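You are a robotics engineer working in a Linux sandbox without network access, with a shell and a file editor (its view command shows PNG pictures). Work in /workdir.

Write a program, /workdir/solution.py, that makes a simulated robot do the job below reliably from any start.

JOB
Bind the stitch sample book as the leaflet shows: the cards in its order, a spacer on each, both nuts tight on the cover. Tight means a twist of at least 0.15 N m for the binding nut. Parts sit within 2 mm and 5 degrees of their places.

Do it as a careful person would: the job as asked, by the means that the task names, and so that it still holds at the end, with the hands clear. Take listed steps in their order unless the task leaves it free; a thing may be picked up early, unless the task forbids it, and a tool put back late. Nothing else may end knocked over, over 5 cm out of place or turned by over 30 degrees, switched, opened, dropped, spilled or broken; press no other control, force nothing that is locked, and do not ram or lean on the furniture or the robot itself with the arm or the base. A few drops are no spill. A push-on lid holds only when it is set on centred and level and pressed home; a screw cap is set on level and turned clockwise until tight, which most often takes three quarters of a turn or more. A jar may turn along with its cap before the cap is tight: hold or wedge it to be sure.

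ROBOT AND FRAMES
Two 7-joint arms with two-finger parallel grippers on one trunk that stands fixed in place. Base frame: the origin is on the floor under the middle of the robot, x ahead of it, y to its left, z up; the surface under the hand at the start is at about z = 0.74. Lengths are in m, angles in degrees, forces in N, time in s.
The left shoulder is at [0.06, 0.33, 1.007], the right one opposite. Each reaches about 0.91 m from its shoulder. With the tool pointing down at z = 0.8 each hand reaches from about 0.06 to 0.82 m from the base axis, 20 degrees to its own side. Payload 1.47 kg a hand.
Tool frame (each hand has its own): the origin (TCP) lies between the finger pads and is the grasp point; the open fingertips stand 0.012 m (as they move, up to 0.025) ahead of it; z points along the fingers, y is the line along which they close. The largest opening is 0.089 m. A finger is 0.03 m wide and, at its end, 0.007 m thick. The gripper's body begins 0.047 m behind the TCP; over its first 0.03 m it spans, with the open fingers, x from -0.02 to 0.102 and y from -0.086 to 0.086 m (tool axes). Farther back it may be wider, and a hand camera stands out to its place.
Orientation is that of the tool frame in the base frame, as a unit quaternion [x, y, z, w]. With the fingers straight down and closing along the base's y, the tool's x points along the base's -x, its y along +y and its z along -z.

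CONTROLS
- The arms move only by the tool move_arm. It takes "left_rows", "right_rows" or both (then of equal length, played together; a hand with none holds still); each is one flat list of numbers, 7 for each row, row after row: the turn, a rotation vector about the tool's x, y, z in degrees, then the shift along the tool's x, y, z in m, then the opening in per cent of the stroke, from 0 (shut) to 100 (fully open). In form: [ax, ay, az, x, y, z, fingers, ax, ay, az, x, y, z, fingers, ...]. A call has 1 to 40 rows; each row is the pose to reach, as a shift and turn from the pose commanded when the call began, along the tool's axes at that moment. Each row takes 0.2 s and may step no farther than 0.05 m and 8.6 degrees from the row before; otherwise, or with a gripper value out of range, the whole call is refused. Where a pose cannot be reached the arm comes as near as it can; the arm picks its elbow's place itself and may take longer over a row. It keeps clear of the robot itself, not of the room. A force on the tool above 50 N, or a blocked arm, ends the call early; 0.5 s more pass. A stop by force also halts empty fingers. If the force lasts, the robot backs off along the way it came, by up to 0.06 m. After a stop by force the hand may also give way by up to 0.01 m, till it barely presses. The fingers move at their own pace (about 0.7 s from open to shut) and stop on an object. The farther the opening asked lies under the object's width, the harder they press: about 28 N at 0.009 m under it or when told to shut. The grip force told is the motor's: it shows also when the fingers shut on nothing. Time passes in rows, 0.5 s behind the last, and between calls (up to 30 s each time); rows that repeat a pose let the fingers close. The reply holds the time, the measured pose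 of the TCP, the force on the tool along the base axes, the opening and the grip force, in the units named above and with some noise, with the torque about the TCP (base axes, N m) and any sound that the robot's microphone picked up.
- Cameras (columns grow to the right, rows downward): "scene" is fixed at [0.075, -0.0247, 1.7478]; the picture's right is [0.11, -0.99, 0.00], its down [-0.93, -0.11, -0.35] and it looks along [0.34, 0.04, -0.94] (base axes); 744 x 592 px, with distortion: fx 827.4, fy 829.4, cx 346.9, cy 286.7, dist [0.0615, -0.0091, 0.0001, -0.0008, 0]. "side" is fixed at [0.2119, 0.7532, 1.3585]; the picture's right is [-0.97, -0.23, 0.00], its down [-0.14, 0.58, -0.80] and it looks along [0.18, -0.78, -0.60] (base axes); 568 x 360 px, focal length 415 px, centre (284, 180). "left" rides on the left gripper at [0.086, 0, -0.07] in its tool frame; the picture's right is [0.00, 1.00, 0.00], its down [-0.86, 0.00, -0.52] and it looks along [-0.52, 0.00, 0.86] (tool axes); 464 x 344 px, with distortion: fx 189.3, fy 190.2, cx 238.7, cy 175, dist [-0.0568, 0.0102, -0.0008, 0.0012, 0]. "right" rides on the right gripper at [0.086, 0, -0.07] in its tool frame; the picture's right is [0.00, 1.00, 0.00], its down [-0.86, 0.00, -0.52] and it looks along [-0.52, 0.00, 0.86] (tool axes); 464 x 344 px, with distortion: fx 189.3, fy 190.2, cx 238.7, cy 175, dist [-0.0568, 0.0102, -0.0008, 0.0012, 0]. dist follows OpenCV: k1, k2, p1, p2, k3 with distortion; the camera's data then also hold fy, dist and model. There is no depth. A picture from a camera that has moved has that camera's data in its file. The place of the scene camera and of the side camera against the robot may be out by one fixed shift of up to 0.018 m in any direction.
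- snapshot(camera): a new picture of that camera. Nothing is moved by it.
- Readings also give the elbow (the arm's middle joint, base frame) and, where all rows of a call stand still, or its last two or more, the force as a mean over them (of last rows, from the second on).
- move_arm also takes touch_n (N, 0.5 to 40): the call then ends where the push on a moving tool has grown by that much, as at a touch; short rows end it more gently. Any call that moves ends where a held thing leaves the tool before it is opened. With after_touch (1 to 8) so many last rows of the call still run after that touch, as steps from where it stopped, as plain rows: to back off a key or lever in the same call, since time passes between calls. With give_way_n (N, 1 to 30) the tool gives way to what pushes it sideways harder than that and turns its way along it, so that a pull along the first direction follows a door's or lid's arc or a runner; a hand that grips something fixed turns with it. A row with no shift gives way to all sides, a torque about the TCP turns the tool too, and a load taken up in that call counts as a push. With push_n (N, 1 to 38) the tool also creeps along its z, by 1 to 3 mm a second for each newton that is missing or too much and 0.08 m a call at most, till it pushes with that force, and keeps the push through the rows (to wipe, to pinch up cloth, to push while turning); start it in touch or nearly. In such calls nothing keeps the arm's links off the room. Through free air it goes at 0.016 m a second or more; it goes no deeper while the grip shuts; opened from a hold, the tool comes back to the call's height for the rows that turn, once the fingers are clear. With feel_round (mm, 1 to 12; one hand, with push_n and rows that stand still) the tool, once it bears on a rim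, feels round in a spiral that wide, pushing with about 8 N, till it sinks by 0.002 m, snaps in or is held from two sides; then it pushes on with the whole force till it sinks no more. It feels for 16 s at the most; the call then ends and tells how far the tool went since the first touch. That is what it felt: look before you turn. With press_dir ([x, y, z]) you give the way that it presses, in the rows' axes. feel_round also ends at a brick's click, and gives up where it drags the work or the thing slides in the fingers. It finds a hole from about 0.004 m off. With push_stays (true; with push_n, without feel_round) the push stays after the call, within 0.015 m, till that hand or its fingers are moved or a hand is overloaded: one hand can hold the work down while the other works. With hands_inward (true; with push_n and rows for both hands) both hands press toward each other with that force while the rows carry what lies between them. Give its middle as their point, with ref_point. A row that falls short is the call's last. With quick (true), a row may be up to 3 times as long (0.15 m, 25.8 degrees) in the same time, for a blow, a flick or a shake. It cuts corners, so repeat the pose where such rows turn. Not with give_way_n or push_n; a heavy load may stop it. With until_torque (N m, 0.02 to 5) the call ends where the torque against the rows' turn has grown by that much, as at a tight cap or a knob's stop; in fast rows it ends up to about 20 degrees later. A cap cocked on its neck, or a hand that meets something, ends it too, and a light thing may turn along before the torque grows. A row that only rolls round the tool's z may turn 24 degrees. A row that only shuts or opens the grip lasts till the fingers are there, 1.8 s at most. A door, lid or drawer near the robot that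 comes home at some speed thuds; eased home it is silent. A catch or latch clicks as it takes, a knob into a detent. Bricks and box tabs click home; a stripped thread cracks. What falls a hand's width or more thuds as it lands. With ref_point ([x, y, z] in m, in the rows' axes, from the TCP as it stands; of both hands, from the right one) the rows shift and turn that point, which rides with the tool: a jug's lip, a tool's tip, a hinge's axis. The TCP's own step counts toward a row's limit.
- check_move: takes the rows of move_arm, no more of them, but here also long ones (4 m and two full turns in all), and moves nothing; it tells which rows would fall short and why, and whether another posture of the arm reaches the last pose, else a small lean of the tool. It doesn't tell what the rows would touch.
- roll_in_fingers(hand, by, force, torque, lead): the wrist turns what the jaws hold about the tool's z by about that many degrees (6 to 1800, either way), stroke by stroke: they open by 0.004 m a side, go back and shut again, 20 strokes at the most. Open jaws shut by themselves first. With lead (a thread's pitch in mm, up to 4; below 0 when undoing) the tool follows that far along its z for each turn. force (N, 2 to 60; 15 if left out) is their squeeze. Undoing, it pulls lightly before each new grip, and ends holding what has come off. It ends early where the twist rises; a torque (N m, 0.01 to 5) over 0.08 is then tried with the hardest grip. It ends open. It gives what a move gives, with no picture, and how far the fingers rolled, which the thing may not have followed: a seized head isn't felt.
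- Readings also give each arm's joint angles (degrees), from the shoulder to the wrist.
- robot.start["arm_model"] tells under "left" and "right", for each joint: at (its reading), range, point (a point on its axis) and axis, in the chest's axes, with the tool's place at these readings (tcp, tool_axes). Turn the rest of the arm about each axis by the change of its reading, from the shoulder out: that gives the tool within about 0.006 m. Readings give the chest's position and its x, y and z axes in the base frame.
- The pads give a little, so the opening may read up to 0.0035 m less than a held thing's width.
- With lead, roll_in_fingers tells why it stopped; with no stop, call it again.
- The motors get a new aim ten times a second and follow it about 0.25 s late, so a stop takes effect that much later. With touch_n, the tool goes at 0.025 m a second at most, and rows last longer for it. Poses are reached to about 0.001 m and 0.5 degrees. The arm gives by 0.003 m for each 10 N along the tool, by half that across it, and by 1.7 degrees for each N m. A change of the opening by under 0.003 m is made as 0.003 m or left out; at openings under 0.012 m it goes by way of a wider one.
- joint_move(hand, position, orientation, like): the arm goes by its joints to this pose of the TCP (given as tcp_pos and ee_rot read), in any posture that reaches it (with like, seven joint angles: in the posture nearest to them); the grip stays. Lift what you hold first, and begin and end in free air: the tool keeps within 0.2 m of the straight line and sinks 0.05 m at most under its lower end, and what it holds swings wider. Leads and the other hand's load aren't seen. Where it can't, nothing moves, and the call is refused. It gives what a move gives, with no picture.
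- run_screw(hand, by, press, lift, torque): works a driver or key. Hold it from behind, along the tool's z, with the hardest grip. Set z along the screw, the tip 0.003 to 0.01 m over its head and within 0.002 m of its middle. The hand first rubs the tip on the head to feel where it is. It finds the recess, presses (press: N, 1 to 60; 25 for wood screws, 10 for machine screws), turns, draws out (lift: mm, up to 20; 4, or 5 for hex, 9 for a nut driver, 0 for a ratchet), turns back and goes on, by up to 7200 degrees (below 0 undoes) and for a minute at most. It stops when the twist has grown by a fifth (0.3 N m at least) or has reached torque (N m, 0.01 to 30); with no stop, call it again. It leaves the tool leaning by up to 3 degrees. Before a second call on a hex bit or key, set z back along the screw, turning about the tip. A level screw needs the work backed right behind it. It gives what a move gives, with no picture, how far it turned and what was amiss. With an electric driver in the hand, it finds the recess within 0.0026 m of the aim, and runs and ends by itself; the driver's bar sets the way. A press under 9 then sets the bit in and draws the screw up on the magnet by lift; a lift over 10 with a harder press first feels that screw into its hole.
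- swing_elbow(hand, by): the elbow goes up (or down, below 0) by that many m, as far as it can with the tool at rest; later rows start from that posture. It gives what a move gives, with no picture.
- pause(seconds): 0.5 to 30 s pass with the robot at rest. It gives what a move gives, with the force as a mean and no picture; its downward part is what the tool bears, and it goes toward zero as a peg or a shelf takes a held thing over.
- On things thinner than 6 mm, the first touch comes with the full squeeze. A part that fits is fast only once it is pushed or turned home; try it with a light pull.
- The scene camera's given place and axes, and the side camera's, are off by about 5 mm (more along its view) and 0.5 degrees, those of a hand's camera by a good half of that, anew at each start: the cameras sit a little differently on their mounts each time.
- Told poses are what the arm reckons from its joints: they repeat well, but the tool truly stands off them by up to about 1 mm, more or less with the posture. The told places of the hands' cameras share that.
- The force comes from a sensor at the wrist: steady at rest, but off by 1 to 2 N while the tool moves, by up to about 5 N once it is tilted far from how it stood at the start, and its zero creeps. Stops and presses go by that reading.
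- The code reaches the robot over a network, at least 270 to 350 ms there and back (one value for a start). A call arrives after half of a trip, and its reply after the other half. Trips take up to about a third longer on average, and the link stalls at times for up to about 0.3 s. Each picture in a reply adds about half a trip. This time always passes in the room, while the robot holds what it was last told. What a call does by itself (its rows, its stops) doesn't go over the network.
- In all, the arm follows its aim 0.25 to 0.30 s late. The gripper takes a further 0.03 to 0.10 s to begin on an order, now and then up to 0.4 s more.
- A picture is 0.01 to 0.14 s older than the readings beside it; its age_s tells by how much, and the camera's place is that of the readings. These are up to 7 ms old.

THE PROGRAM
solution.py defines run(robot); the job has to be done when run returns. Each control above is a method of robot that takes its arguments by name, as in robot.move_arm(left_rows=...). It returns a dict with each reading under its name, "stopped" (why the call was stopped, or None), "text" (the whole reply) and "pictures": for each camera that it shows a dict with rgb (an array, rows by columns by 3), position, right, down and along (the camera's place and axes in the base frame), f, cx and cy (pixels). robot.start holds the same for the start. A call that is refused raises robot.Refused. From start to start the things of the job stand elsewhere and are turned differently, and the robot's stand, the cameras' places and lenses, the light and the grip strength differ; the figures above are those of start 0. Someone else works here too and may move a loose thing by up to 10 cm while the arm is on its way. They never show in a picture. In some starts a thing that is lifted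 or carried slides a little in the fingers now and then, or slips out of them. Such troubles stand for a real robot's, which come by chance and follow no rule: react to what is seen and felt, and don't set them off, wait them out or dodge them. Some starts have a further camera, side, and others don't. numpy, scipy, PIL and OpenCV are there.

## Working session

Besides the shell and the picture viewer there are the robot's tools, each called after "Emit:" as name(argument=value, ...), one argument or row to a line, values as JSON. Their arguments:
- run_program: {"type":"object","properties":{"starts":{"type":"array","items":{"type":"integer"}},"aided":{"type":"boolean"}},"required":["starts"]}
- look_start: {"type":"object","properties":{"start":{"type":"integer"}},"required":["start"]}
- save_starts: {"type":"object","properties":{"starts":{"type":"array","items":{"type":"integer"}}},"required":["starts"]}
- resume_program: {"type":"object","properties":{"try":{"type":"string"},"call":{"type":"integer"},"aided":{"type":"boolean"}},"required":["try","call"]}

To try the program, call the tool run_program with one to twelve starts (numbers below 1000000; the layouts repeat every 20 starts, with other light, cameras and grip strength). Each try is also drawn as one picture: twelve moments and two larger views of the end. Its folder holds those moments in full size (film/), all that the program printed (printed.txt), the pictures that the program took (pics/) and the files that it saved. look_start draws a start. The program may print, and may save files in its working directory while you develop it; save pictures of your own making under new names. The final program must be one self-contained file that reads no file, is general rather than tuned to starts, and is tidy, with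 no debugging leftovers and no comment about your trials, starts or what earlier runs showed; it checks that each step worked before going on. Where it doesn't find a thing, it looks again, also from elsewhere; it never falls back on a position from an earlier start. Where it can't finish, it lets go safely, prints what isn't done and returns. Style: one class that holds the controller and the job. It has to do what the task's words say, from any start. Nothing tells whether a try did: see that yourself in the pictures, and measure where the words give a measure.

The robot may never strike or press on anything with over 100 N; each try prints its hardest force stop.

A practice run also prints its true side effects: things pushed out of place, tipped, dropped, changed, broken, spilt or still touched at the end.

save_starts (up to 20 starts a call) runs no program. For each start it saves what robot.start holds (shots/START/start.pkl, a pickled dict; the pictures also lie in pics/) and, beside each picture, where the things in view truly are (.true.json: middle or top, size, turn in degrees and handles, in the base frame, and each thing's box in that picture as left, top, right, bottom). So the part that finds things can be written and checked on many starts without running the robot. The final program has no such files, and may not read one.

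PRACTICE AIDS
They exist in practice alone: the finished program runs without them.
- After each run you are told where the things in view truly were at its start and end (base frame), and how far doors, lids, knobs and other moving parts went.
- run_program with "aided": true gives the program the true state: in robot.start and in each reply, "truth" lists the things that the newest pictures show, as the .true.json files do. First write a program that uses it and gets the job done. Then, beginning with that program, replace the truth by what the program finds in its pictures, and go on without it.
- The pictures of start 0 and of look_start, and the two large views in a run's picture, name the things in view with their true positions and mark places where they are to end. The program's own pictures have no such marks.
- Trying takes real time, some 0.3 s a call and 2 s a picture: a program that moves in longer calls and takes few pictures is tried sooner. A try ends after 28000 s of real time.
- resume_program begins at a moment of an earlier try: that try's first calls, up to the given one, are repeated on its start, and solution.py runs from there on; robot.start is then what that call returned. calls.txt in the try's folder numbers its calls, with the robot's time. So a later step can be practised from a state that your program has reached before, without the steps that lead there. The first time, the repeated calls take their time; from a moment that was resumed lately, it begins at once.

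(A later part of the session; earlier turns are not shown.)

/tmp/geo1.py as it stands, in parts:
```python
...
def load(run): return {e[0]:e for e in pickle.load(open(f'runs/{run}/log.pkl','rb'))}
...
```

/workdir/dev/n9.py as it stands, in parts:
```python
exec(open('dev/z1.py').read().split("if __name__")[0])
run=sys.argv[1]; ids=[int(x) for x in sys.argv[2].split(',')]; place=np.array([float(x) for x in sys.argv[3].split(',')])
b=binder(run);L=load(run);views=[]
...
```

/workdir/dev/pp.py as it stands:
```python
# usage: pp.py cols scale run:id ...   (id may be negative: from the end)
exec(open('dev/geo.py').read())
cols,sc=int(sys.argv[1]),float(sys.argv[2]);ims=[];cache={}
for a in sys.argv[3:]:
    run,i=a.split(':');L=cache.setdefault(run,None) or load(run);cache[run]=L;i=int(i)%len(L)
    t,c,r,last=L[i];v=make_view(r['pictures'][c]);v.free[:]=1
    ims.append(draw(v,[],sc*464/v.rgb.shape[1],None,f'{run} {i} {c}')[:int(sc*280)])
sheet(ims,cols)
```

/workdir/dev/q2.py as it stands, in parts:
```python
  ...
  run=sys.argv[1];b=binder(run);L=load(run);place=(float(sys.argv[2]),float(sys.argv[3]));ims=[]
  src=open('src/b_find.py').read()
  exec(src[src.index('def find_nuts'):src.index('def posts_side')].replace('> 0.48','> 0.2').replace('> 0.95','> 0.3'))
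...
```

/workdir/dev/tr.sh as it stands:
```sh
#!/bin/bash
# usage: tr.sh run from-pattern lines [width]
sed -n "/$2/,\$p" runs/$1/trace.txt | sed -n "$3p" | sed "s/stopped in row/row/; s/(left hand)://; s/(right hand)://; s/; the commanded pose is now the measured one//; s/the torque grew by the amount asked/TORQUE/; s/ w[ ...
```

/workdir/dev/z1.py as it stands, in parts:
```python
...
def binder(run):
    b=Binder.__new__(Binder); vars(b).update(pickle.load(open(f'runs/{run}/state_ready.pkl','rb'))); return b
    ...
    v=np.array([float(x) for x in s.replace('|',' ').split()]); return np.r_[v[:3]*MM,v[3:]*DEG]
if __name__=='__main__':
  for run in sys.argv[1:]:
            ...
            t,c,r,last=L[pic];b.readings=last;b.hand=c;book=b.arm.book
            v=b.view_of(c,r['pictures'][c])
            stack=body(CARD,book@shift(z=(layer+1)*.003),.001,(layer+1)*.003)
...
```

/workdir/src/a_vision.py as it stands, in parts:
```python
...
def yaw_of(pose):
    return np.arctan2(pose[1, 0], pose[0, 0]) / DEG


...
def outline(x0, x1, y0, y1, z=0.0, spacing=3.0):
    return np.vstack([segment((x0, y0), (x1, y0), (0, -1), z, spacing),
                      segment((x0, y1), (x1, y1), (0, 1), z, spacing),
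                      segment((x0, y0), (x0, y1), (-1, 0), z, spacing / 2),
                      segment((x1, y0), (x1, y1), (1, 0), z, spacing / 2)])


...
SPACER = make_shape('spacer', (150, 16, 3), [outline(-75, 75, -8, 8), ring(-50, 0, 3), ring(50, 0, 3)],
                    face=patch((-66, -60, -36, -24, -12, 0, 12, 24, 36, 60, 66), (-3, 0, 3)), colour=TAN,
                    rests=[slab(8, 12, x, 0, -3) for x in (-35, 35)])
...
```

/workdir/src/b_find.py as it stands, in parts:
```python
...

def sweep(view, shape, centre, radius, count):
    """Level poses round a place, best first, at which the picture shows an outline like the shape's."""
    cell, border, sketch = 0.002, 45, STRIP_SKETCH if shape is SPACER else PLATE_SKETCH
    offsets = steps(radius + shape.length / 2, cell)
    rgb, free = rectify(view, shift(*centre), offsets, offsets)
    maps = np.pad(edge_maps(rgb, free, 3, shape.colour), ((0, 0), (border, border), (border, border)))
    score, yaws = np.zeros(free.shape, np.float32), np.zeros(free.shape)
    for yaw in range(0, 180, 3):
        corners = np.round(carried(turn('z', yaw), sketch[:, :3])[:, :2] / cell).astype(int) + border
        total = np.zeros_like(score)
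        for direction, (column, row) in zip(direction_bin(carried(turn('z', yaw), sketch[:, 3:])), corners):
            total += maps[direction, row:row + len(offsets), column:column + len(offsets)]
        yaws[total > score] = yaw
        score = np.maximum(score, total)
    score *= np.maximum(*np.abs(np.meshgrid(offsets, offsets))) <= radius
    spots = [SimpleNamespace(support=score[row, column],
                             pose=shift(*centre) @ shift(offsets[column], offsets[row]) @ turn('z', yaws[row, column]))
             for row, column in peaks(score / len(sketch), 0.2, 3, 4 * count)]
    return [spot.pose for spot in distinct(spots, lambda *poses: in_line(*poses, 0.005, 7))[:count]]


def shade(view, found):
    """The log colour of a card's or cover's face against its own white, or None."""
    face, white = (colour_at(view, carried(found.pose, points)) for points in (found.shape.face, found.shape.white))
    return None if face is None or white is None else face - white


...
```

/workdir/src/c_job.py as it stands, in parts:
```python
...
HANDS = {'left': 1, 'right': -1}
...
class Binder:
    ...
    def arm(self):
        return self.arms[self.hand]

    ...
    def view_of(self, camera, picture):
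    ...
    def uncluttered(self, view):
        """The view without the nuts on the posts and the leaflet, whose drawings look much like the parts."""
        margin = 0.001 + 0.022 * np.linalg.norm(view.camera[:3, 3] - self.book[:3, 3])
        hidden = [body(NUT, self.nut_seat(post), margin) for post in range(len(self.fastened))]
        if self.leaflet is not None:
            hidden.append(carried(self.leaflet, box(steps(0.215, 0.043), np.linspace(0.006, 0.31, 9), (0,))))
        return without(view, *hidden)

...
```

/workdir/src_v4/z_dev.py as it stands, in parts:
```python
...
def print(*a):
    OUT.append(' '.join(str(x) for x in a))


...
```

View /workdir/v/a.png

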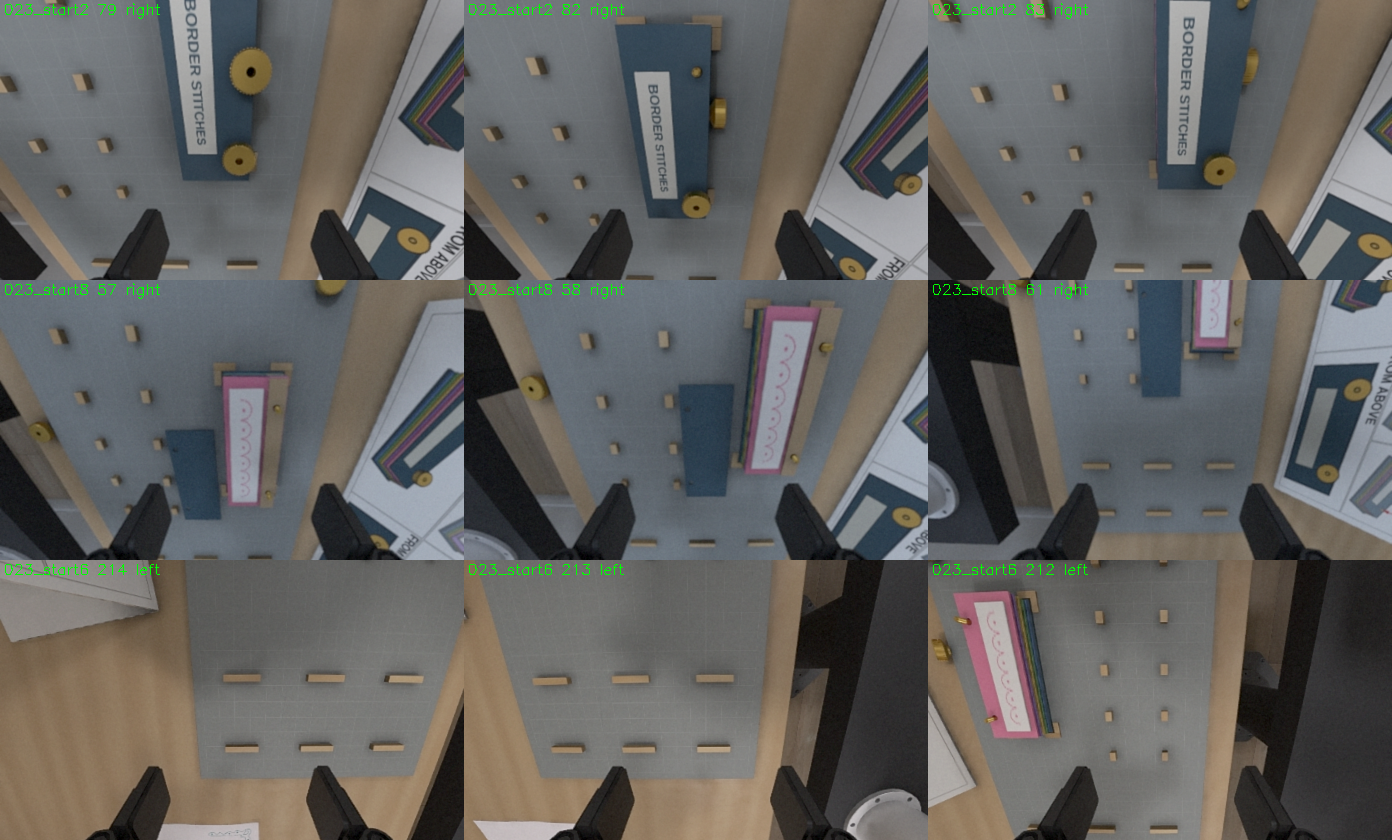

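```bash
cd /workdir && cat dev/s1.py; for r in 008 009 012 014 017 018 023; do python3 dev/s1.py $r; done 2>&1 | cut -c1-200 | head -70
```

```text
# real losses: the call, what was held, and the next sighting
import sys,re,glob
for f in sorted(sum([glob.glob(f'runs/{r}*/trace.txt') for r in sys.argv[1:]],[])):
    L=open(f).read().split('\n');layer=-1;shape=''
    for i,l in enumerate(L):
        if l.startswith('pressed'): layer=int(l.split()[1])
        if l.startswith('plan ('): plan=l; pi=i
        if 'held thing left' in l and 'INJECTED' not in L[i-1]:
            nxt=next((x for x in L[i:] if x.startswith('plan (')),'')
            j=L.index(nxt,i) if nxt else i
            sv=[x for x in L[i:j] if x.startswith('survey')][-1:] or ['']
            print(f[5:-10],'L%d'%(layer+1),plan[6:22],re.search(r'#\d+',l)[0],re.search(r'n\d+ \(.*?\)',l)[0],re.search(r'row \d+',l)[0],'->',sv[0][7:80])
Traceback (most recent call last):
  File "/workdir/dev/s1.py", line 12, in <module>
    print(f[5:-10],'L%d'%(layer+1),plan[6:22],re.search(r'#\d+',l)[0],re.search(r'n\d+ \(.*?\)',l)[0],re.search(r'row \d+',l)[0],'->',sv[0][7:80])
                                   ^^^^
NameError: name 'plan' is not defined
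Traceback (most recent call last):
  File "/workdir/dev/s1.py", line 12, in <module>
    print(f[5:-10],'L%d'%(layer+1),plan[6:22],re.search(r'#\d+',l)[0],re.search(r'n\d+ \(.*?\)',l)[0],re.search(r'row \d+',l)[0],'->',sv[0][7:80])
                                   ^^^^
NameError: name 'plan' is not defined
Traceback (most recent call last):
  File "/workdir/dev/s1.py", line 12, in <module>
    print(f[5:-10],'L%d'%(layer+1),plan[6:22],re.search(r'#\d+',l)[0],re.search(r'n\d+ \(.*?\)',l)[0],re.search(r'row \d+',l)[0],'->',sv[0][7:80])
                                   ^^^^
NameError: name 'plan' is not defined
014_start14 L0 right True False #36 n7 (0.6236 -0.139 0.8155) row 6 -> card 3 ((0.87 [623.4 -139.7 754.3 | 0.31 -0.27 -89.32] 0))
014_start3 L2 left True False  #77 n11 (0.5608 0.0089 0.8265) row 11 -> card 3 ((0.84 [554.3 7.1 760.1 | 1.04 -1.23 -83.99] 1))
014_start5 L6 left True False  #147 n12 (0.3985 0.0216 0.8371) row 6 -> card 3 ((0.85 [374.4 63.3 761.6 | 2.71 2.07 -90.99] 3))
014_start9 L2 left True False  #84 n11 (0.561 -0.0403 0.8251) row 10 -> card 3 ((0.9 [561.1 -48.2 759.9 | 0.64 -0.82 -90.86] 1))
017_start1 L4 right True False #145 n11 (0.5111 -0.0392 0.8247) row 10 -> card 3 ((0.95 [493.6 -43.2 763.1 | 22.65 -22.95 -87.50] 29))
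017_start12 L0 right True False #34 n12 (0.5618 0.0104 0.8283) row 11 -> card 3 ((0.97 [562.3 3.5 753.9 | 0.50 -0.49 -89.90] 1))
017_start12 L11 left True True - #387 n6 (0.5333 0.1288 0.8922) row 3 -> nut 3 ((0.63 [565.4 116.0 804.8 | 0.26 -0.31 0.00] 0) (0.52 [558.1 215.6 
017_start12 L11 left True True - #404 n6 (0.5322 0.1284 0.8912) row 3 -> nut 3 ((0.68 [559.1 112.4 804.6 | 0.07 -0.35 0.00] 0) (0.52 [540.9 211.7 
017_start12 L11 left True True - #439 n14 (0.5781 0.1282 0.8371) row 4 -> nut 3 ((0.64 [480.7 135.9 797.7 | 0.18 -0.01 0.00] 0) (0.48 [581.3 127.9 
017_start12 L11 left True True - #480 n14 (0.5777 0.1307 0.8376) row 4 -> nut 3 ((0.53 [583.4 144.1 796.6 | -0.32 -0.18 0.00] 0) (0.51 [488.4 177.9
017_start12 L11 left True True - #506 n14 (0.4935 0.17 0.8369) row 11 -> nut 3 ((0.61 [577.9 222.5 796.5 | -0.11 0.20 0.00] 0) (0.58 [491.7 169.9 
017_start12 L11 left True True - #519 n14 (0.4932 0.1706 0.8378) row 10 -> nut 3 ((0.62 [492.0 168.7 802.3 | 0.08 -0.09 0.00] 0) (0.6 [577.1 222.8 7
017_start12 L11 left True True - #531 n14 (0.4928 0.1702 0.8367) row 10 -> nut 3 ((0.62 [492.3 168.8 802.5 | 0.07 -0.14 0.00] 0) (0.57 [577.6 221.9 
017_start12 L11 left True True - #545 n14 (0.4926 0.1703 0.8365) row 10 -> 
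017_start18 L11 right True True  #436 n14 (0.6241 -0.1022 0.8397) row 13 -> nut 3 ((0.58 [621.6 -97.5 803.4 | -0.13 -0.14 0.00] 0))
017_start18 L11 right True True  #492 n14 (0.6232 -0.1013 0.8425) row 13 -> 
017_start4 L5 right True False #147 n15 (0.3828 -0.1253 0.8355) row 5 -> spacer 3 ((0.99 [328.7 -34.7 758.0 | 0.04 0.18 -0.14] 0) (0.99 [328.8 -89
017_start4 L10 right True False #269 n11 (0.4278 -0.2311 0.8344) row 5 -> front cover 3 ((0.92 [416.4 -282.6 755.0 | -3.61 -3.70 -90.45] 5))
017_start4 L11 left True True - #455 n14 (0.4217 0.0789 0.8372) row 5 -> nut 3 ((0.6 [518.4 95.0 800.3 | -0.11 0.13 0.00] 0) (0.6 [417.5 83.9 797.
017_start4 L11 left True True - #467 n14 (0.4312 0.0566 0.8366) row 10 -> nut 3 ((0.65 [528.1 90.9 801.5 | -0.04 0.33 0.00] 0) (0.57 [441.1 41.4 79
017_start4 L11 left True True - #480 n14 (0.4332 0.0309 0.8368) row 14 -> nut 3 ((0.64 [529.9 90.3 801.8 | -0.24 0.29 0.00] 0) (0.53 [474.6 6.7 799
017_start4 L11 left True True - #507 n14 (0.4745 0.0298 0.838) row 7 -> nut 3 ((0.63 [388.6 75.7 803.0 | -0.15 0.27 0.00] 0))
017_start4 L11 left True True - #540 n14 (0.4764 0.0334 0.8374) row 7 -> nut 3 ((0.63 [478.6 46.1 799.3 | -0.16 0.15 0.00] 0) (0.55 [379.1 31.3 80
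017_start6 L8 left True False  #211 n6 (0.5232 -0.1395 0.8042) row 6 -> card 3 ((0.95 [523.3 -138.7 777.0 | 0.29 -0.35 -89.91] 0))
017_start9 L11 left True False  #283 n6 (0.6136 0.0784 0.8376) row 6 -> nut 3 ((0.65 [595.0 74.7 761.2 | 0.11 -0.10 0.00] 0))
018_start1 L7 left True True - #309 n2 (0.5308 -0.0405 0.799) row 2 -> spacer 3 ((0.86 [477.1 -47.5 751.2 | -1.96 -3.89 83.80] 4) (0.78 [532.5 -
018_start1 L7 left True True - #310 n5 (0.5311 -0.0403 0.8249) row 3 -> spacer 3 ((0.86 [477.1 -47.5 751.2 | -1.96 -3.89 83.80] 4) (0.78 [532.5 -
018_start1 L7 left True True - #324 n5 (0.5326 -0.0292 0.8285) row 3 -> spacer 3 ((0.85 [477.2 -47.5 751.3 | -0.86 -2.96 83.88] 3) (0.79 [532.8 -
018_start10 L1 left True True - #149 n6 (0.5312 0.0218 0.8162) row 3 -> spacer 3 ((1 [379.6 9.8 758.6 | 0.50 -0.04 -0.14] 0) (0.99 [379.9 64.8 75
018_start12 L0 right True True  #60 n7 (0.5336 -0.1492 0.8372) row 7 -> card 3 ((0.97 [534.8 -143.9 749.9 | -0.32 1.20 178.77] 1) (0.93 [598.7 -2
018_start12 L0 right True True  #75 n21 (0.5397 -0.0818 0.8376) row 15 -> card 3 ((0.94 [541.2 -97.4 753.0 | 1.37 -1.64 71.68] 2))
018_start12 L2 right True True  #224 n20 (0.5333 -0.1292 0.8173) row 6 -> card 3 ((0.85 [532.9 -121.7 754.4 | -0.16 3.41 0.49] 3) (0.82 [598.8 -273
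018_start12 L3 right True True  #270 n6 (0.5724 0.0078 0.8118) row 3 -> spacer 3 ((1 [429.0 65.7 757.5 | -0.80 -0.06 0.13] 1) (1 [429.2 10.5 757.
018_start12 L3 right True True  #284 n6 (0.5705 -0.0051 0.8112) row 3 -> spacer 3 ((1 [429.4 10.7 758.0 | -0.05 -0.14 0.16] 0) (0.99 [429.2 65.8 7
018_start12 L3 right True True  #308 n6 (0.5536 -0.0185 0.8079) row 2 -> spacer 3 ((1 [429.1 10.6 757.6 | -1.47 -0.12 0.20] 1) (0.96 [429.0 65.7 7
018_start12 L3 right True True  #321 n2 (0.5518 -0.03 0.7897) row 2 -> spacer 3 ((1 [429.3 10.6 757.8 | -0.74 -0.12 0.11] 1) (0.93 [429.3 65.8 7
018_start12 L5 right True True  #485 n15 (0.5812 0.0116 0.8318) row 15 -> spacer 3 ((0.95 [429.6 65.7 758.6 | 0.35 -0.28 0.09] 0) (0.83 [583.0 11.0
018_start12 L5 left True True - #528 n5 (0.5812 -0.0642 0.8371) row 5 -> spacer 3 ((0.87 [583.3 -4.3 771.1 | 3.97 3.82 90.02] 5))
018_start12 L5 left True True - #542 n5 (0.583 -0.0651 0.8369) row 4 -> spacer 3 ((0.88 [580.8 -3.8 772.0 | -2.39 -2.19 91.78] 3))
018_start12 L5 left True True - #556 n5 (0.5801 0.0205 0.8221) row 3 -> spacer 3 ((0.87 [580.1 -3.7 771.6 | -1.29 -1.24 91.83] 2))
018_start12 L5 left True True - #594 n5 (0.5807 -0.0196 0.8227) row 3 -> spacer 3 ((0.88 [579.7 -6.5 772.0 | -2.11 -2.32 91.48] 3))
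018_start17 L7 right True True  #413 n15 (0.566 -0.0606 0.7795) row 15 -> spacer 3 ((0.97 [479.2 4.2 758.1 | 1.33 0.31 0.18] 1) (0.96 [623.6 -61.8 
018_start17 L7 right True True  #428 n15 (0.625 -0.0288 0.837) row 4 -> spacer 3 ((0.91 [624.5 -36.2 752.2 | 0.62 -6.09 164.96] 4))
018_start17 L9 left True True - #557 n7 (0.6117 -0.0612 0.795) row 3 -> spacer 3 ((0.88 [623.7 -63.6 748.3 | 4.44 0.37 0.40] 4))
018_start2 L2 left True True 1 #414 n17 (0.5752 0.0482 0.7754) row 17 -> card 3 ((0.8 [498.4 195.1 759.2 | -0.34 0.77 -90.17] 1) (0.75 [572.1 -82.
018_start4 L3 right True True  #116 n5 (0.4779 -0.088 0.8365) row 2 -> spacer 3 ((1 [329.2 -34.9 757.6 | -1.19 -0.10 0.03] 1) (1 [329.3 -89.6 75
018_start4 L3 right True True  #130 n6 (0.4547 -0.0757 0.8113) row 3 -> spacer 3 ((1 [329.1 -34.8 757.1 | -2.71 0.00 -0.01] 3) (0.99 [328.8 -144.
018_start4 L3 right True True  #144 n6 (0.4559 -0.0877 0.8111) row 3 -> spacer 3 ((1 [329.1 -34.8 757.5 | -0.24 -0.05 -0.00] 0) (1 [329.0 -89.9 7
018_start4 L3 right True True  #187 n7 (0.4713 -0.2093 0.7935) row 2 -> spacer 3 ((0.94 [329.5 -144.8 758.8 | 0.91 0.59 -0.18] 1) (0.93 [471.5 -2
018_start4 L4 right True False #228 n11 (0.48 -0.2489 0.836) row 4 -> card 3 ((0.98 [484.9 -296.7 755.4 | -3.63 -4.07 -90.20] 5))
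018_start4 L9 right True True  #416 n7 (0.4137 -0.2072 0.7973) row 3 -> spacer 3 ((0.96 [471.6 -207.4 749.0 | 0.12 -0.71 177.49] 0))
018_start4 L9 right True True  #521 n17 (0.4892 0.0707 0.8356) row 17 -> spacer 3 ((0.98 [445.9 71.9 749.0 | -0.71 0.28 1.29] 1))
018_start4 L9 right True True  #537 n7 (0.4458 0.0718 0.8241) row 5 -> spacer 3 ((0.95 [447.1 75.7 748.7 | -1.86 0.13 1.01] 2))
018_start8 L6 left True True - #248 n7 (0.4914 0.0998 0.8) row 3 -> card 3 ((0.96 [497.0 245.1 758.9 | 0.68 -0.29 -89.60] 1) (0.94 [490.9 103
018_start8 L6 left True True 0 #262 n7 (0.5029 0.1032 0.8032) row 3 -> card 3 ((0.97 [496.8 244.6 759.5 | 0.38 -0.36 -89.72] 0) (0.85 [490.5 108
```

```bash
cd /workdir && dev/tr.sh 023_start6 'PIC 181' '1,22' 170;  awk '/PIC 194/{c=1} c' runs/023_start6/trace.txt | awk '/ PIC /{p=$3" "$4} !/^   #/{ if ($0 ~ /^(weight|stroke|UNW|hole|jig)/ || $0 ~ /\(\)$/) next; print "p"p" "$0}' | sed 's/\(\.[0-9]\)[0-9]\([] ]\)/\1\2/g' | cut -c1-170 | head -32;  python3 dev/pp.py 3 1 023_start6:182 023_start6:183 023_start6:191 023_start6:192 023_start6:193 023_start6:194
```

```text
 #583 PIC 181 right
survey card 1 ()
survey front cover 1 ()
survey nut 1 ((0.93 [591.7 -264.5 759.6 | 0.06 0.03 0.00] 0))
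survey spacer 3 ((0.99 [473.9 -96.1 756.4 | -34.51 -25.46 65.15] 40))
plan (right True True -12.62 AS [62.2 -11.2 11.7 | 40.32 11.04 4.07])
 #584 t1588 r n6 (0.4973 -0.0388 0.8367) y69 j-40 e[0.0 0.0 -0.1 | -0.15 0.04 -0.10] F(-0.2 -0.2 0) Tz0.01 g27.7/0 
 #585 t1591 r n12 (0.4978 -0.039 0.7771) y69 j-41 e[0.1 0.6 0.0 | 0.01 0.01 -0.11] F(0.1 -0.2 -0.2) Tz0.01 g27.7/0 t4 
 #586 t1592 r n4 (0.4976 -0.0386 0.7728) y69 j-41 e[0.0 0.2 -1.9 | -0.05 0.10 -0.11] F(-0.8 -0.5 2.6) Tz0.02 g27.7/0 t3 
 #587 t1594 r n3 (0.4975 -0.0386 0.7729) y69 j-41 e[0.3 0.1 -0.2 | 0.01 0.01 -0.11] F(-0.2 0 0.4) Tz0.01 g27.7/0 
 #588 t1596 r n2 (0.4974 -0.0383 0.7731) y69 j-41 e[0.4 -0.1 -0.4 | 0.01 0.01 -0.09] F(-0.9 0.4 0.5) Tz-0.02 g16.0/28 
 #589 t1598 r n7 (0.4977 -0.0386 0.8369) y69 j-39 e[0.2 0.3 -0.4 | -0.06 0.10 -0.07] F(-0.1 -0.3 0.1) Tz0.00 g16.0/28 
aside [-121.0 -0.2 19.3 | -22.73 -39.76 81.50]
 #590 t1602 r n14 (0.5803 -0.0201 0.8366) y0 j15 e[-0.2 0.6 -0.0 | -0.11 0.23 -0.07] F(0.2 -0.5 0.1) Tz0.00 g16.0/28 
 #591 t1605 r n13 (0.5805 -0.0197 0.7925) y0 j13 e[-0.0 0.2 0.1 | -0.11 -0.23 -0.29] F(0.2 -0.5 0) Tz0.00 g16.0/29 t3 row 13 TOUCH 
 #592 t1607 r n2 (0.5806 -0.0199 0.7925) y-0 j14 e[0.1 0.4 0.1 | -0.11 -0.35 0.28] F(0.2 -0.4 0.2) Tz-0.01 g30.4/0 
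 #593 t1609 r n5 (0.5803 -0.0195 0.837) y-0 j16 e[-0.2 -0.1 -0.4 | 0.14 0.07 0.34] F(0 -0.4 0.2) Tz0.00 g30.4/0 
 #594 PIC 182 scene
survey spacer 1 ((1 [522.7 -27.0 758.3 | -0.00 -0.17 -0.12] 0))
 #595 t1614 r n15 (0.4621 -0.3292 0.9448) y90 j-90 e[-0.3 -0.2 0.6 | 0.06 0.26 0.17] F(0.1 -0.7 0.3) Tz0.01 g88.9/0 
 #596 PIC 183 right
survey spacer 1 ()
p194 right survey spacer 1 ((1 [524.0 -19.9 749.8 | 0.0 -0.0 0.0] 0))
p197 right survey spacer 3 ((0.9 [524.0 -19.8 749.8 | 1.9 -0.1 0.0] 2))
p197 right plan (right True True -0.8863 S [-2.5 0.0 23.8 | -0.0 -6.0 0.0])
p198 right held spacer 0.9 [0.5 0.6 -0.6 | -0.0 0.9 -0.0] [529.3 -139.0 808.0 | -0.2 0.6 89.9]
p199 right held spacer 0.8 [-0.3 0.0 -0.2 | -0.0 0.0 -0.1] [542.1 -139.4 787.5 | -0.0 0.2 89.8]
p199 right pressed 7 0 -0.8
p200 left survey card 1 ((0.9 [447.8 144.9 758.8 | 0.4 0.0 -89.9] 0))
p200 left plan (left True False 0.2385  [0.0 0.0 15.6 | -0.0 0.0 0.0])
p201 left held card 0.9 [0.7 -0.5 -0.0 | 0.6 0.5 0.0] [510.8 -139.8 809.9 | 1.0 -0.1 -89.7]
p202 left held card 0.8 [0.1 -0.1 -0.1 | 1.0 -0.1 0.0] [523.4 -140.3 788.7 | 0.8 -1.0 -89.8]
p202 left pressed 8 0 -0.3
p214 left Stopped because a spacer is nowhere to be seen. Not done: spacer 5, the front cover, the first nut, the second nut, trying the first nut again.
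p214 left wall 2608.5341856479645 epoch 1798159134.932657
```

View /workdir/v/a.png

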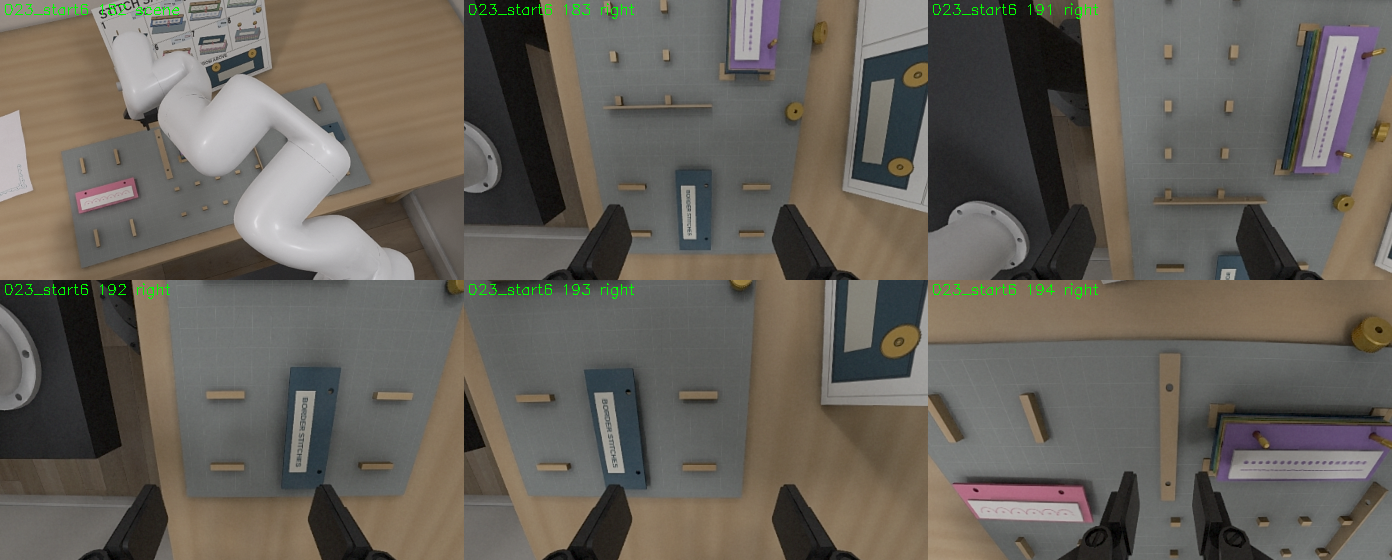

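```bash
cd /workdir && dev/tr.sh 023_start2 'PIC 81' '1,12' 170; python3 dev/n9.py 023_start2 79,80,81 0.598,-0.082,0.795; cp v/a.png v/b.png;  python3 dev/n9.py 023_start2 82,83,84 0.609,-0.071,0.757; python3 -c "
import cv2,numpy as np
a=cv2.imread('v/b.png');b=cv2.imread('v/a.png');cv2.imwrite('v/a.png',np.vstack([a[:360],b[:360]]))"
```

```text
 #409 PIC 81 right
survey card 1 ()
survey nut 3 ((0.56 [598.7 -82.2 802.3 | -0.23 0.08 0.00] 0))
plan (right True True -13.63 A [-0.0 -0.1 17.9 | 0.11 -0.24 90.00])
 #410 t922 r n6 (0.5985 -0.0825 0.8419) y90 j-64 e[-0.2 -0.2 0.4 | 0.08 -0.08 0.08] F(0.1 -0.1 -0.7) Tz0.00 g38.3/0 
 #411 t924 r n5 (0.5984 -0.0824 0.8201) y90 j-64 e[-0.1 -0.3 0.1 | 0.08 -0.08 0.08] F(0.3 0 -0.5) Tz0.01 g38.3/0 t4 
 #412 t926 r n2 (0.5985 -0.0821 0.8207) y90 j-64 e[0.2 -0.2 -0.5 | 0.16 -0.00 0.08] F(0.2 0 0.4) Tz0.00 g16.4/0 
 #413 t927 r n2 (0.5984 -0.0822 0.8203) y90 j-64 e[0.0 -0.3 -0.0 | 0.13 -0.00 0.06] F(0.3 0 -0.5) Tz0.00 g0.0/22 
 #414 t929 r n2 (0.5985 -0.0821 0.8204) y90 j-64 e[0.1 -0.1 -0.1 | 0.10 -0.00 0.05] F(0.2 -0.1 -0.6) Tz0.00 g38.0/0 
 #415 t931 r n4 (0.5988 -0.082 0.8364) y90 j-64 e[0.2 0.2 -0.2 | -0.08 0.00 0.04] F(0.2 -0.1 -0.5) Tz0.01 g38.0/0 
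 #416 t932 r n3 (0.5989 -0.1179 0.8493) y90 j-68 e[0.4 -0.0 -0.1 | 0.24 -0.08 -0.08] F(0.4 -0.1 -0.8) Tz-0.01 g88.7/0 
 #417 PIC 82 right
[ 593.5 -160. ] [(0.59, np.float32(1.0)), (0.37, np.float32(1.0)), (0.41, np.float32(0.98)), (0.28, np.float32(1.0))] [ 592.69 -139.14  792.92] 0
[ 592.  -158.5] [(0.59, np.float32(1.0)), (0.41, np.float32(0.97)), (0.51, np.float32(0.97)), (0.32, np.float32(1.0))] [ 592.69 -139.12  792.92] 0
[ 593.5 -158.5] [(0.6, np.float32(1.0)), (0.39, np.float32(0.97)), (0.44, np.float32(0.97)), (0.3, np.float32(1.0))] [ 592.66 -139.07  793.09] 0
[601. -85.] [(0.55, np.float32(1.0)), (0.5, np.float32(1.0)), (0.52, np.float32(0.99)), (0.48, np.float32(1.0))] [598.7  -82.23 797.67] 0
[ 607.  -149.5] [(0.59, np.float32(1.0)), (0.36, np.float32(0.98)), (0.51, np.float32(0.98)), (0.3, np.float32(1.0))] [ 592.68 -139.14  792.87] 0
[ 605.5 -148. ] [(0.6, np.float32(1.0)), (0.4, np.float32(0.97)), (0.39, np.float32(0.96)), (0.3, np.float32(1.0))] [ 592.68 -139.13  792.93] 0
[ 607. -148.] [(0.58, np.float32(1.0)), (0.39, np.float32(0.97)), (0.42, np.float32(0.97)), (0.31, np.float32(1.0))] [ 592.7  -139.23  792.71] 0
[ 608.5 -148. ] [(0.58, np.float32(1.0)), (0.4, np.float32(0.97)), (0.4, np.float32(0.98)), (0.32, np.float32(1.0))] [ 592.68 -139.15  792.91] 0
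[ 578.5 -148. ] [(0.6, np.float32(1.0)), (0.39, np.float32(0.97)), (0.4, np.float32(0.98)), (0.3, np.float32(1.0))] [ 592.66 -139.05  793.12] 0
[ 580. -148.] [(0.6, np.float32(1.0)), (0.4, np.float32(0.99)), (0.49, np.float32(0.97)), (0.3, np.float32(1.0))] [ 592.66 -139.05  793.11] 0
[ 578.5 -146.5] [(0.6, np.float32(1.0)), (0.44, np.float32(1.0)), (0.42, np.float32(0.97)), (0.32, np.float32(1.0))] [ 592.66 -139.06  793.11] 0
[ 580.  -146.5] [(0.59, np.float32(1.0)), (0.39, np.float32(0.99)), (0.52, np.float32(0.97)), (0.32, np.float32(1.0))] [ 592.66 -139.07  793.13] 0
[ 591.  -171.5] [(0.63, np.float32(1.0)), (0.42, np.float32(0.99)), (0.47, np.float32(1.0)), (0.32, np.float32(1.0))] [ 592.3  -138.85  793.42] 0
[612. -71.] [(0.2, np.float32(0.56)), (0.28, np.float32(0.63)), (0.39, np.float32(0.83)), (0.05, np.float32(0.57))] [609.84 -71.02 757.38] 90
[ 604.5 -161. ] [(0.59, np.float32(1.0)), (0.45, np.float32(0.98)), (0.42, np.float32(1.0)), (0.31, np.float32(1.0))] [ 592.31 -139.03  793.11] 0
[613.5 -71. ] [(0.18, np.float32(0.58)), (0.28, np.float32(0.64)), (0.39, np.float32(0.83)), (0.09, np.float32(0.64))] [609.84 -71.02 757.38] 90
[615. -71.] [(0.19, np.float32(0.59)), (0.28, np.float32(0.64)), (0.37, np.float32(0.84)), (0.08, np.float32(0.64))] [609.74 -71.06 757.92] 90
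[616.5 -71. ] [(0.19, np.float32(0.46)), (0.3, np.float32(0.63)), (0.36, np.float32(0.83)), (0.06, np.float32(0.46))] [611.09 -71.19 757.51] 90
[ 576. -161.] [(0.59, np.float32(1.0)), (0.48, np.float32(0.98)), (0.44, np.float32(1.0)), (0.32, np.float32(1.0))] [ 592.27 -139.32  792.72] 0
[609. -71.] [(0.19, np.float32(0.67)), (0.3, np.float32(0.63)), (0.5, np.float32(0.83)), (0.09, np.float32(0.65))] [610.81 -71.08 757.99] 90
```

View /workdir/v/a.png

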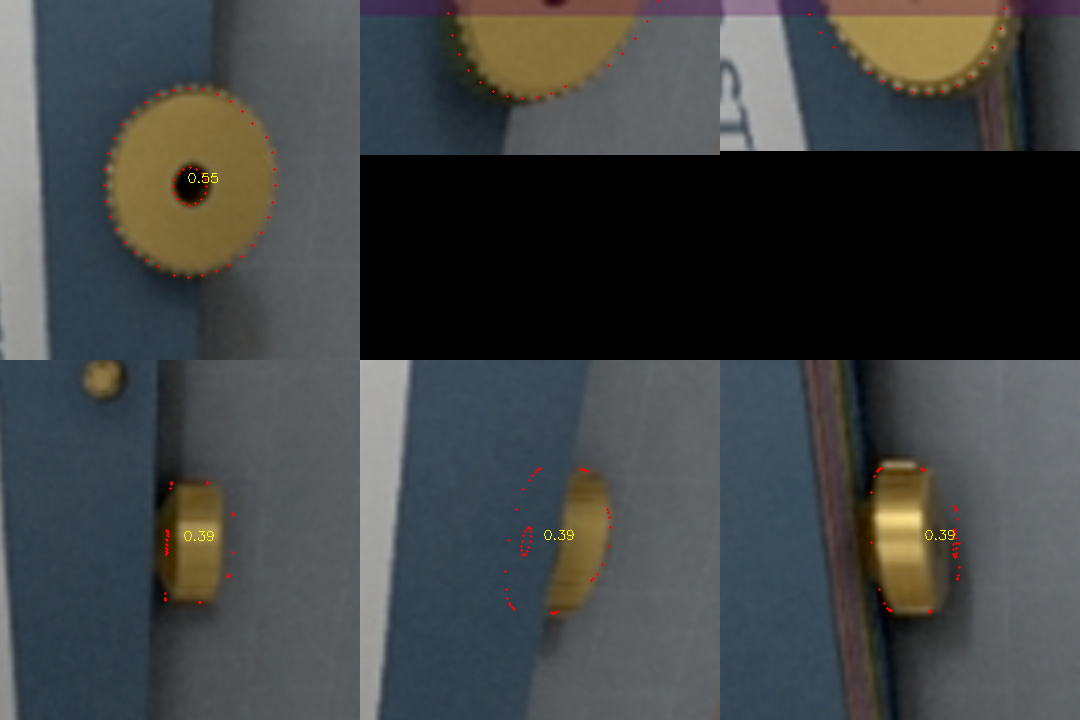

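```bash
cd /workdir && cat > dev/t5.py <<'E'
exec(open('dev/z1.py').read().split("if __name__")[0])
src=open('src/b_find.py').read();i=src.index('def sweep');j=src.index('def shade')
exec(src[i:j].replace('STRIP_SKETCH if','SK if').replace('return [spot.pose for spot','return [(spot.pose,spot.support/len(sketch)) for spot'))
SK=outline(-75,75,-2.5,2.5,0,8)
run='023_start6';b=binder(run);L=load(run)
for i in [182,183,184,185,186,187,190,191,192,203,204,206,208,209,210,212]:
    t,c,r,last=L[i];b.readings=last
    if c in HANDS: b.hand=c;b.book=b.arm.book
    v=b.uncluttered(b.view_of(c,r['pictures'][c]))
    print(i,c,' '.join('%.2f(%d,%d,%d)'%(s,*p[:2,3]*1e3,yaw_of(p)) for p,s in sweep(v,SPACER,(.5,0,b.book[2,3]+.008),.5,4)))
E
python3 dev/t5.py
```

```text
182 scene 0.85(242,-84,89) 0.83(244,340,89) 0.81(240,-472,89) 0.77(244,194,89)
183 right 0.87(229,-252,89) 0.84(260,-212,89) 0.84(227,-340,89) 0.71(400,-258,0)
184 left 0.86(229,110,89) 0.86(260,28,89) 0.84(262,-48,89) 0.67(434,378,0)
185 scene 0.83(242,-160,89) 0.83(242,-222,89) 0.83(244,340,89) 0.81(240,-500,89)
186 left 0.85(268,-58,89) 0.82(404,-258,0) 0.73(534,-32,0) 0.57(298,-44,89)
187 left 0.86(254,-126,89) 0.81(256,-14,89) 0.81(256,114,89) 0.79(256,46,89)
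190 right 0.85(264,-204,89) 0.78(524,-28,0) 0.63(608,-354,89) 0.62(608,-262,89)
191 right 0.86(254,-128,89) 0.75(208,-192,89) 0.74(502,-140,89) 0.64(400,-258,0)
192 right 0.86(213,-366,89) 0.84(256,-348,89) 0.72(118,-458,0) 0.61(211,-434,87)
203 scene 0.83(242,-6,89) 0.83(244,58,89) 0.82(400,-268,0) 0.82(242,-172,89)
204 left 0.87(227,108,89) 0.85(260,28,89) 0.84(262,-50,89) 0.72(434,380,0)
206 scene 0.83(242,-104,89) 0.83(244,340,89) 0.81(240,-500,89) 0.81(242,-362,89)
208 right 0.86(254,-128,89) 0.75(208,-190,89) 0.72(256,-404,89) 0.66(502,-138,89)
209 right 0.85(213,-364,89) 0.82(256,-348,89) 0.68(118,-458,0) 0.60(288,-394,89)
210 right 0.79(270,-452,89) 0.65(608,-352,89) 0.56(298,-408,89) 0.45(766,-458,138)
212 left 0.86(254,-124,89) 0.81(256,114,89) 0.80(256,8,89) 0.72(502,-138,89)
```

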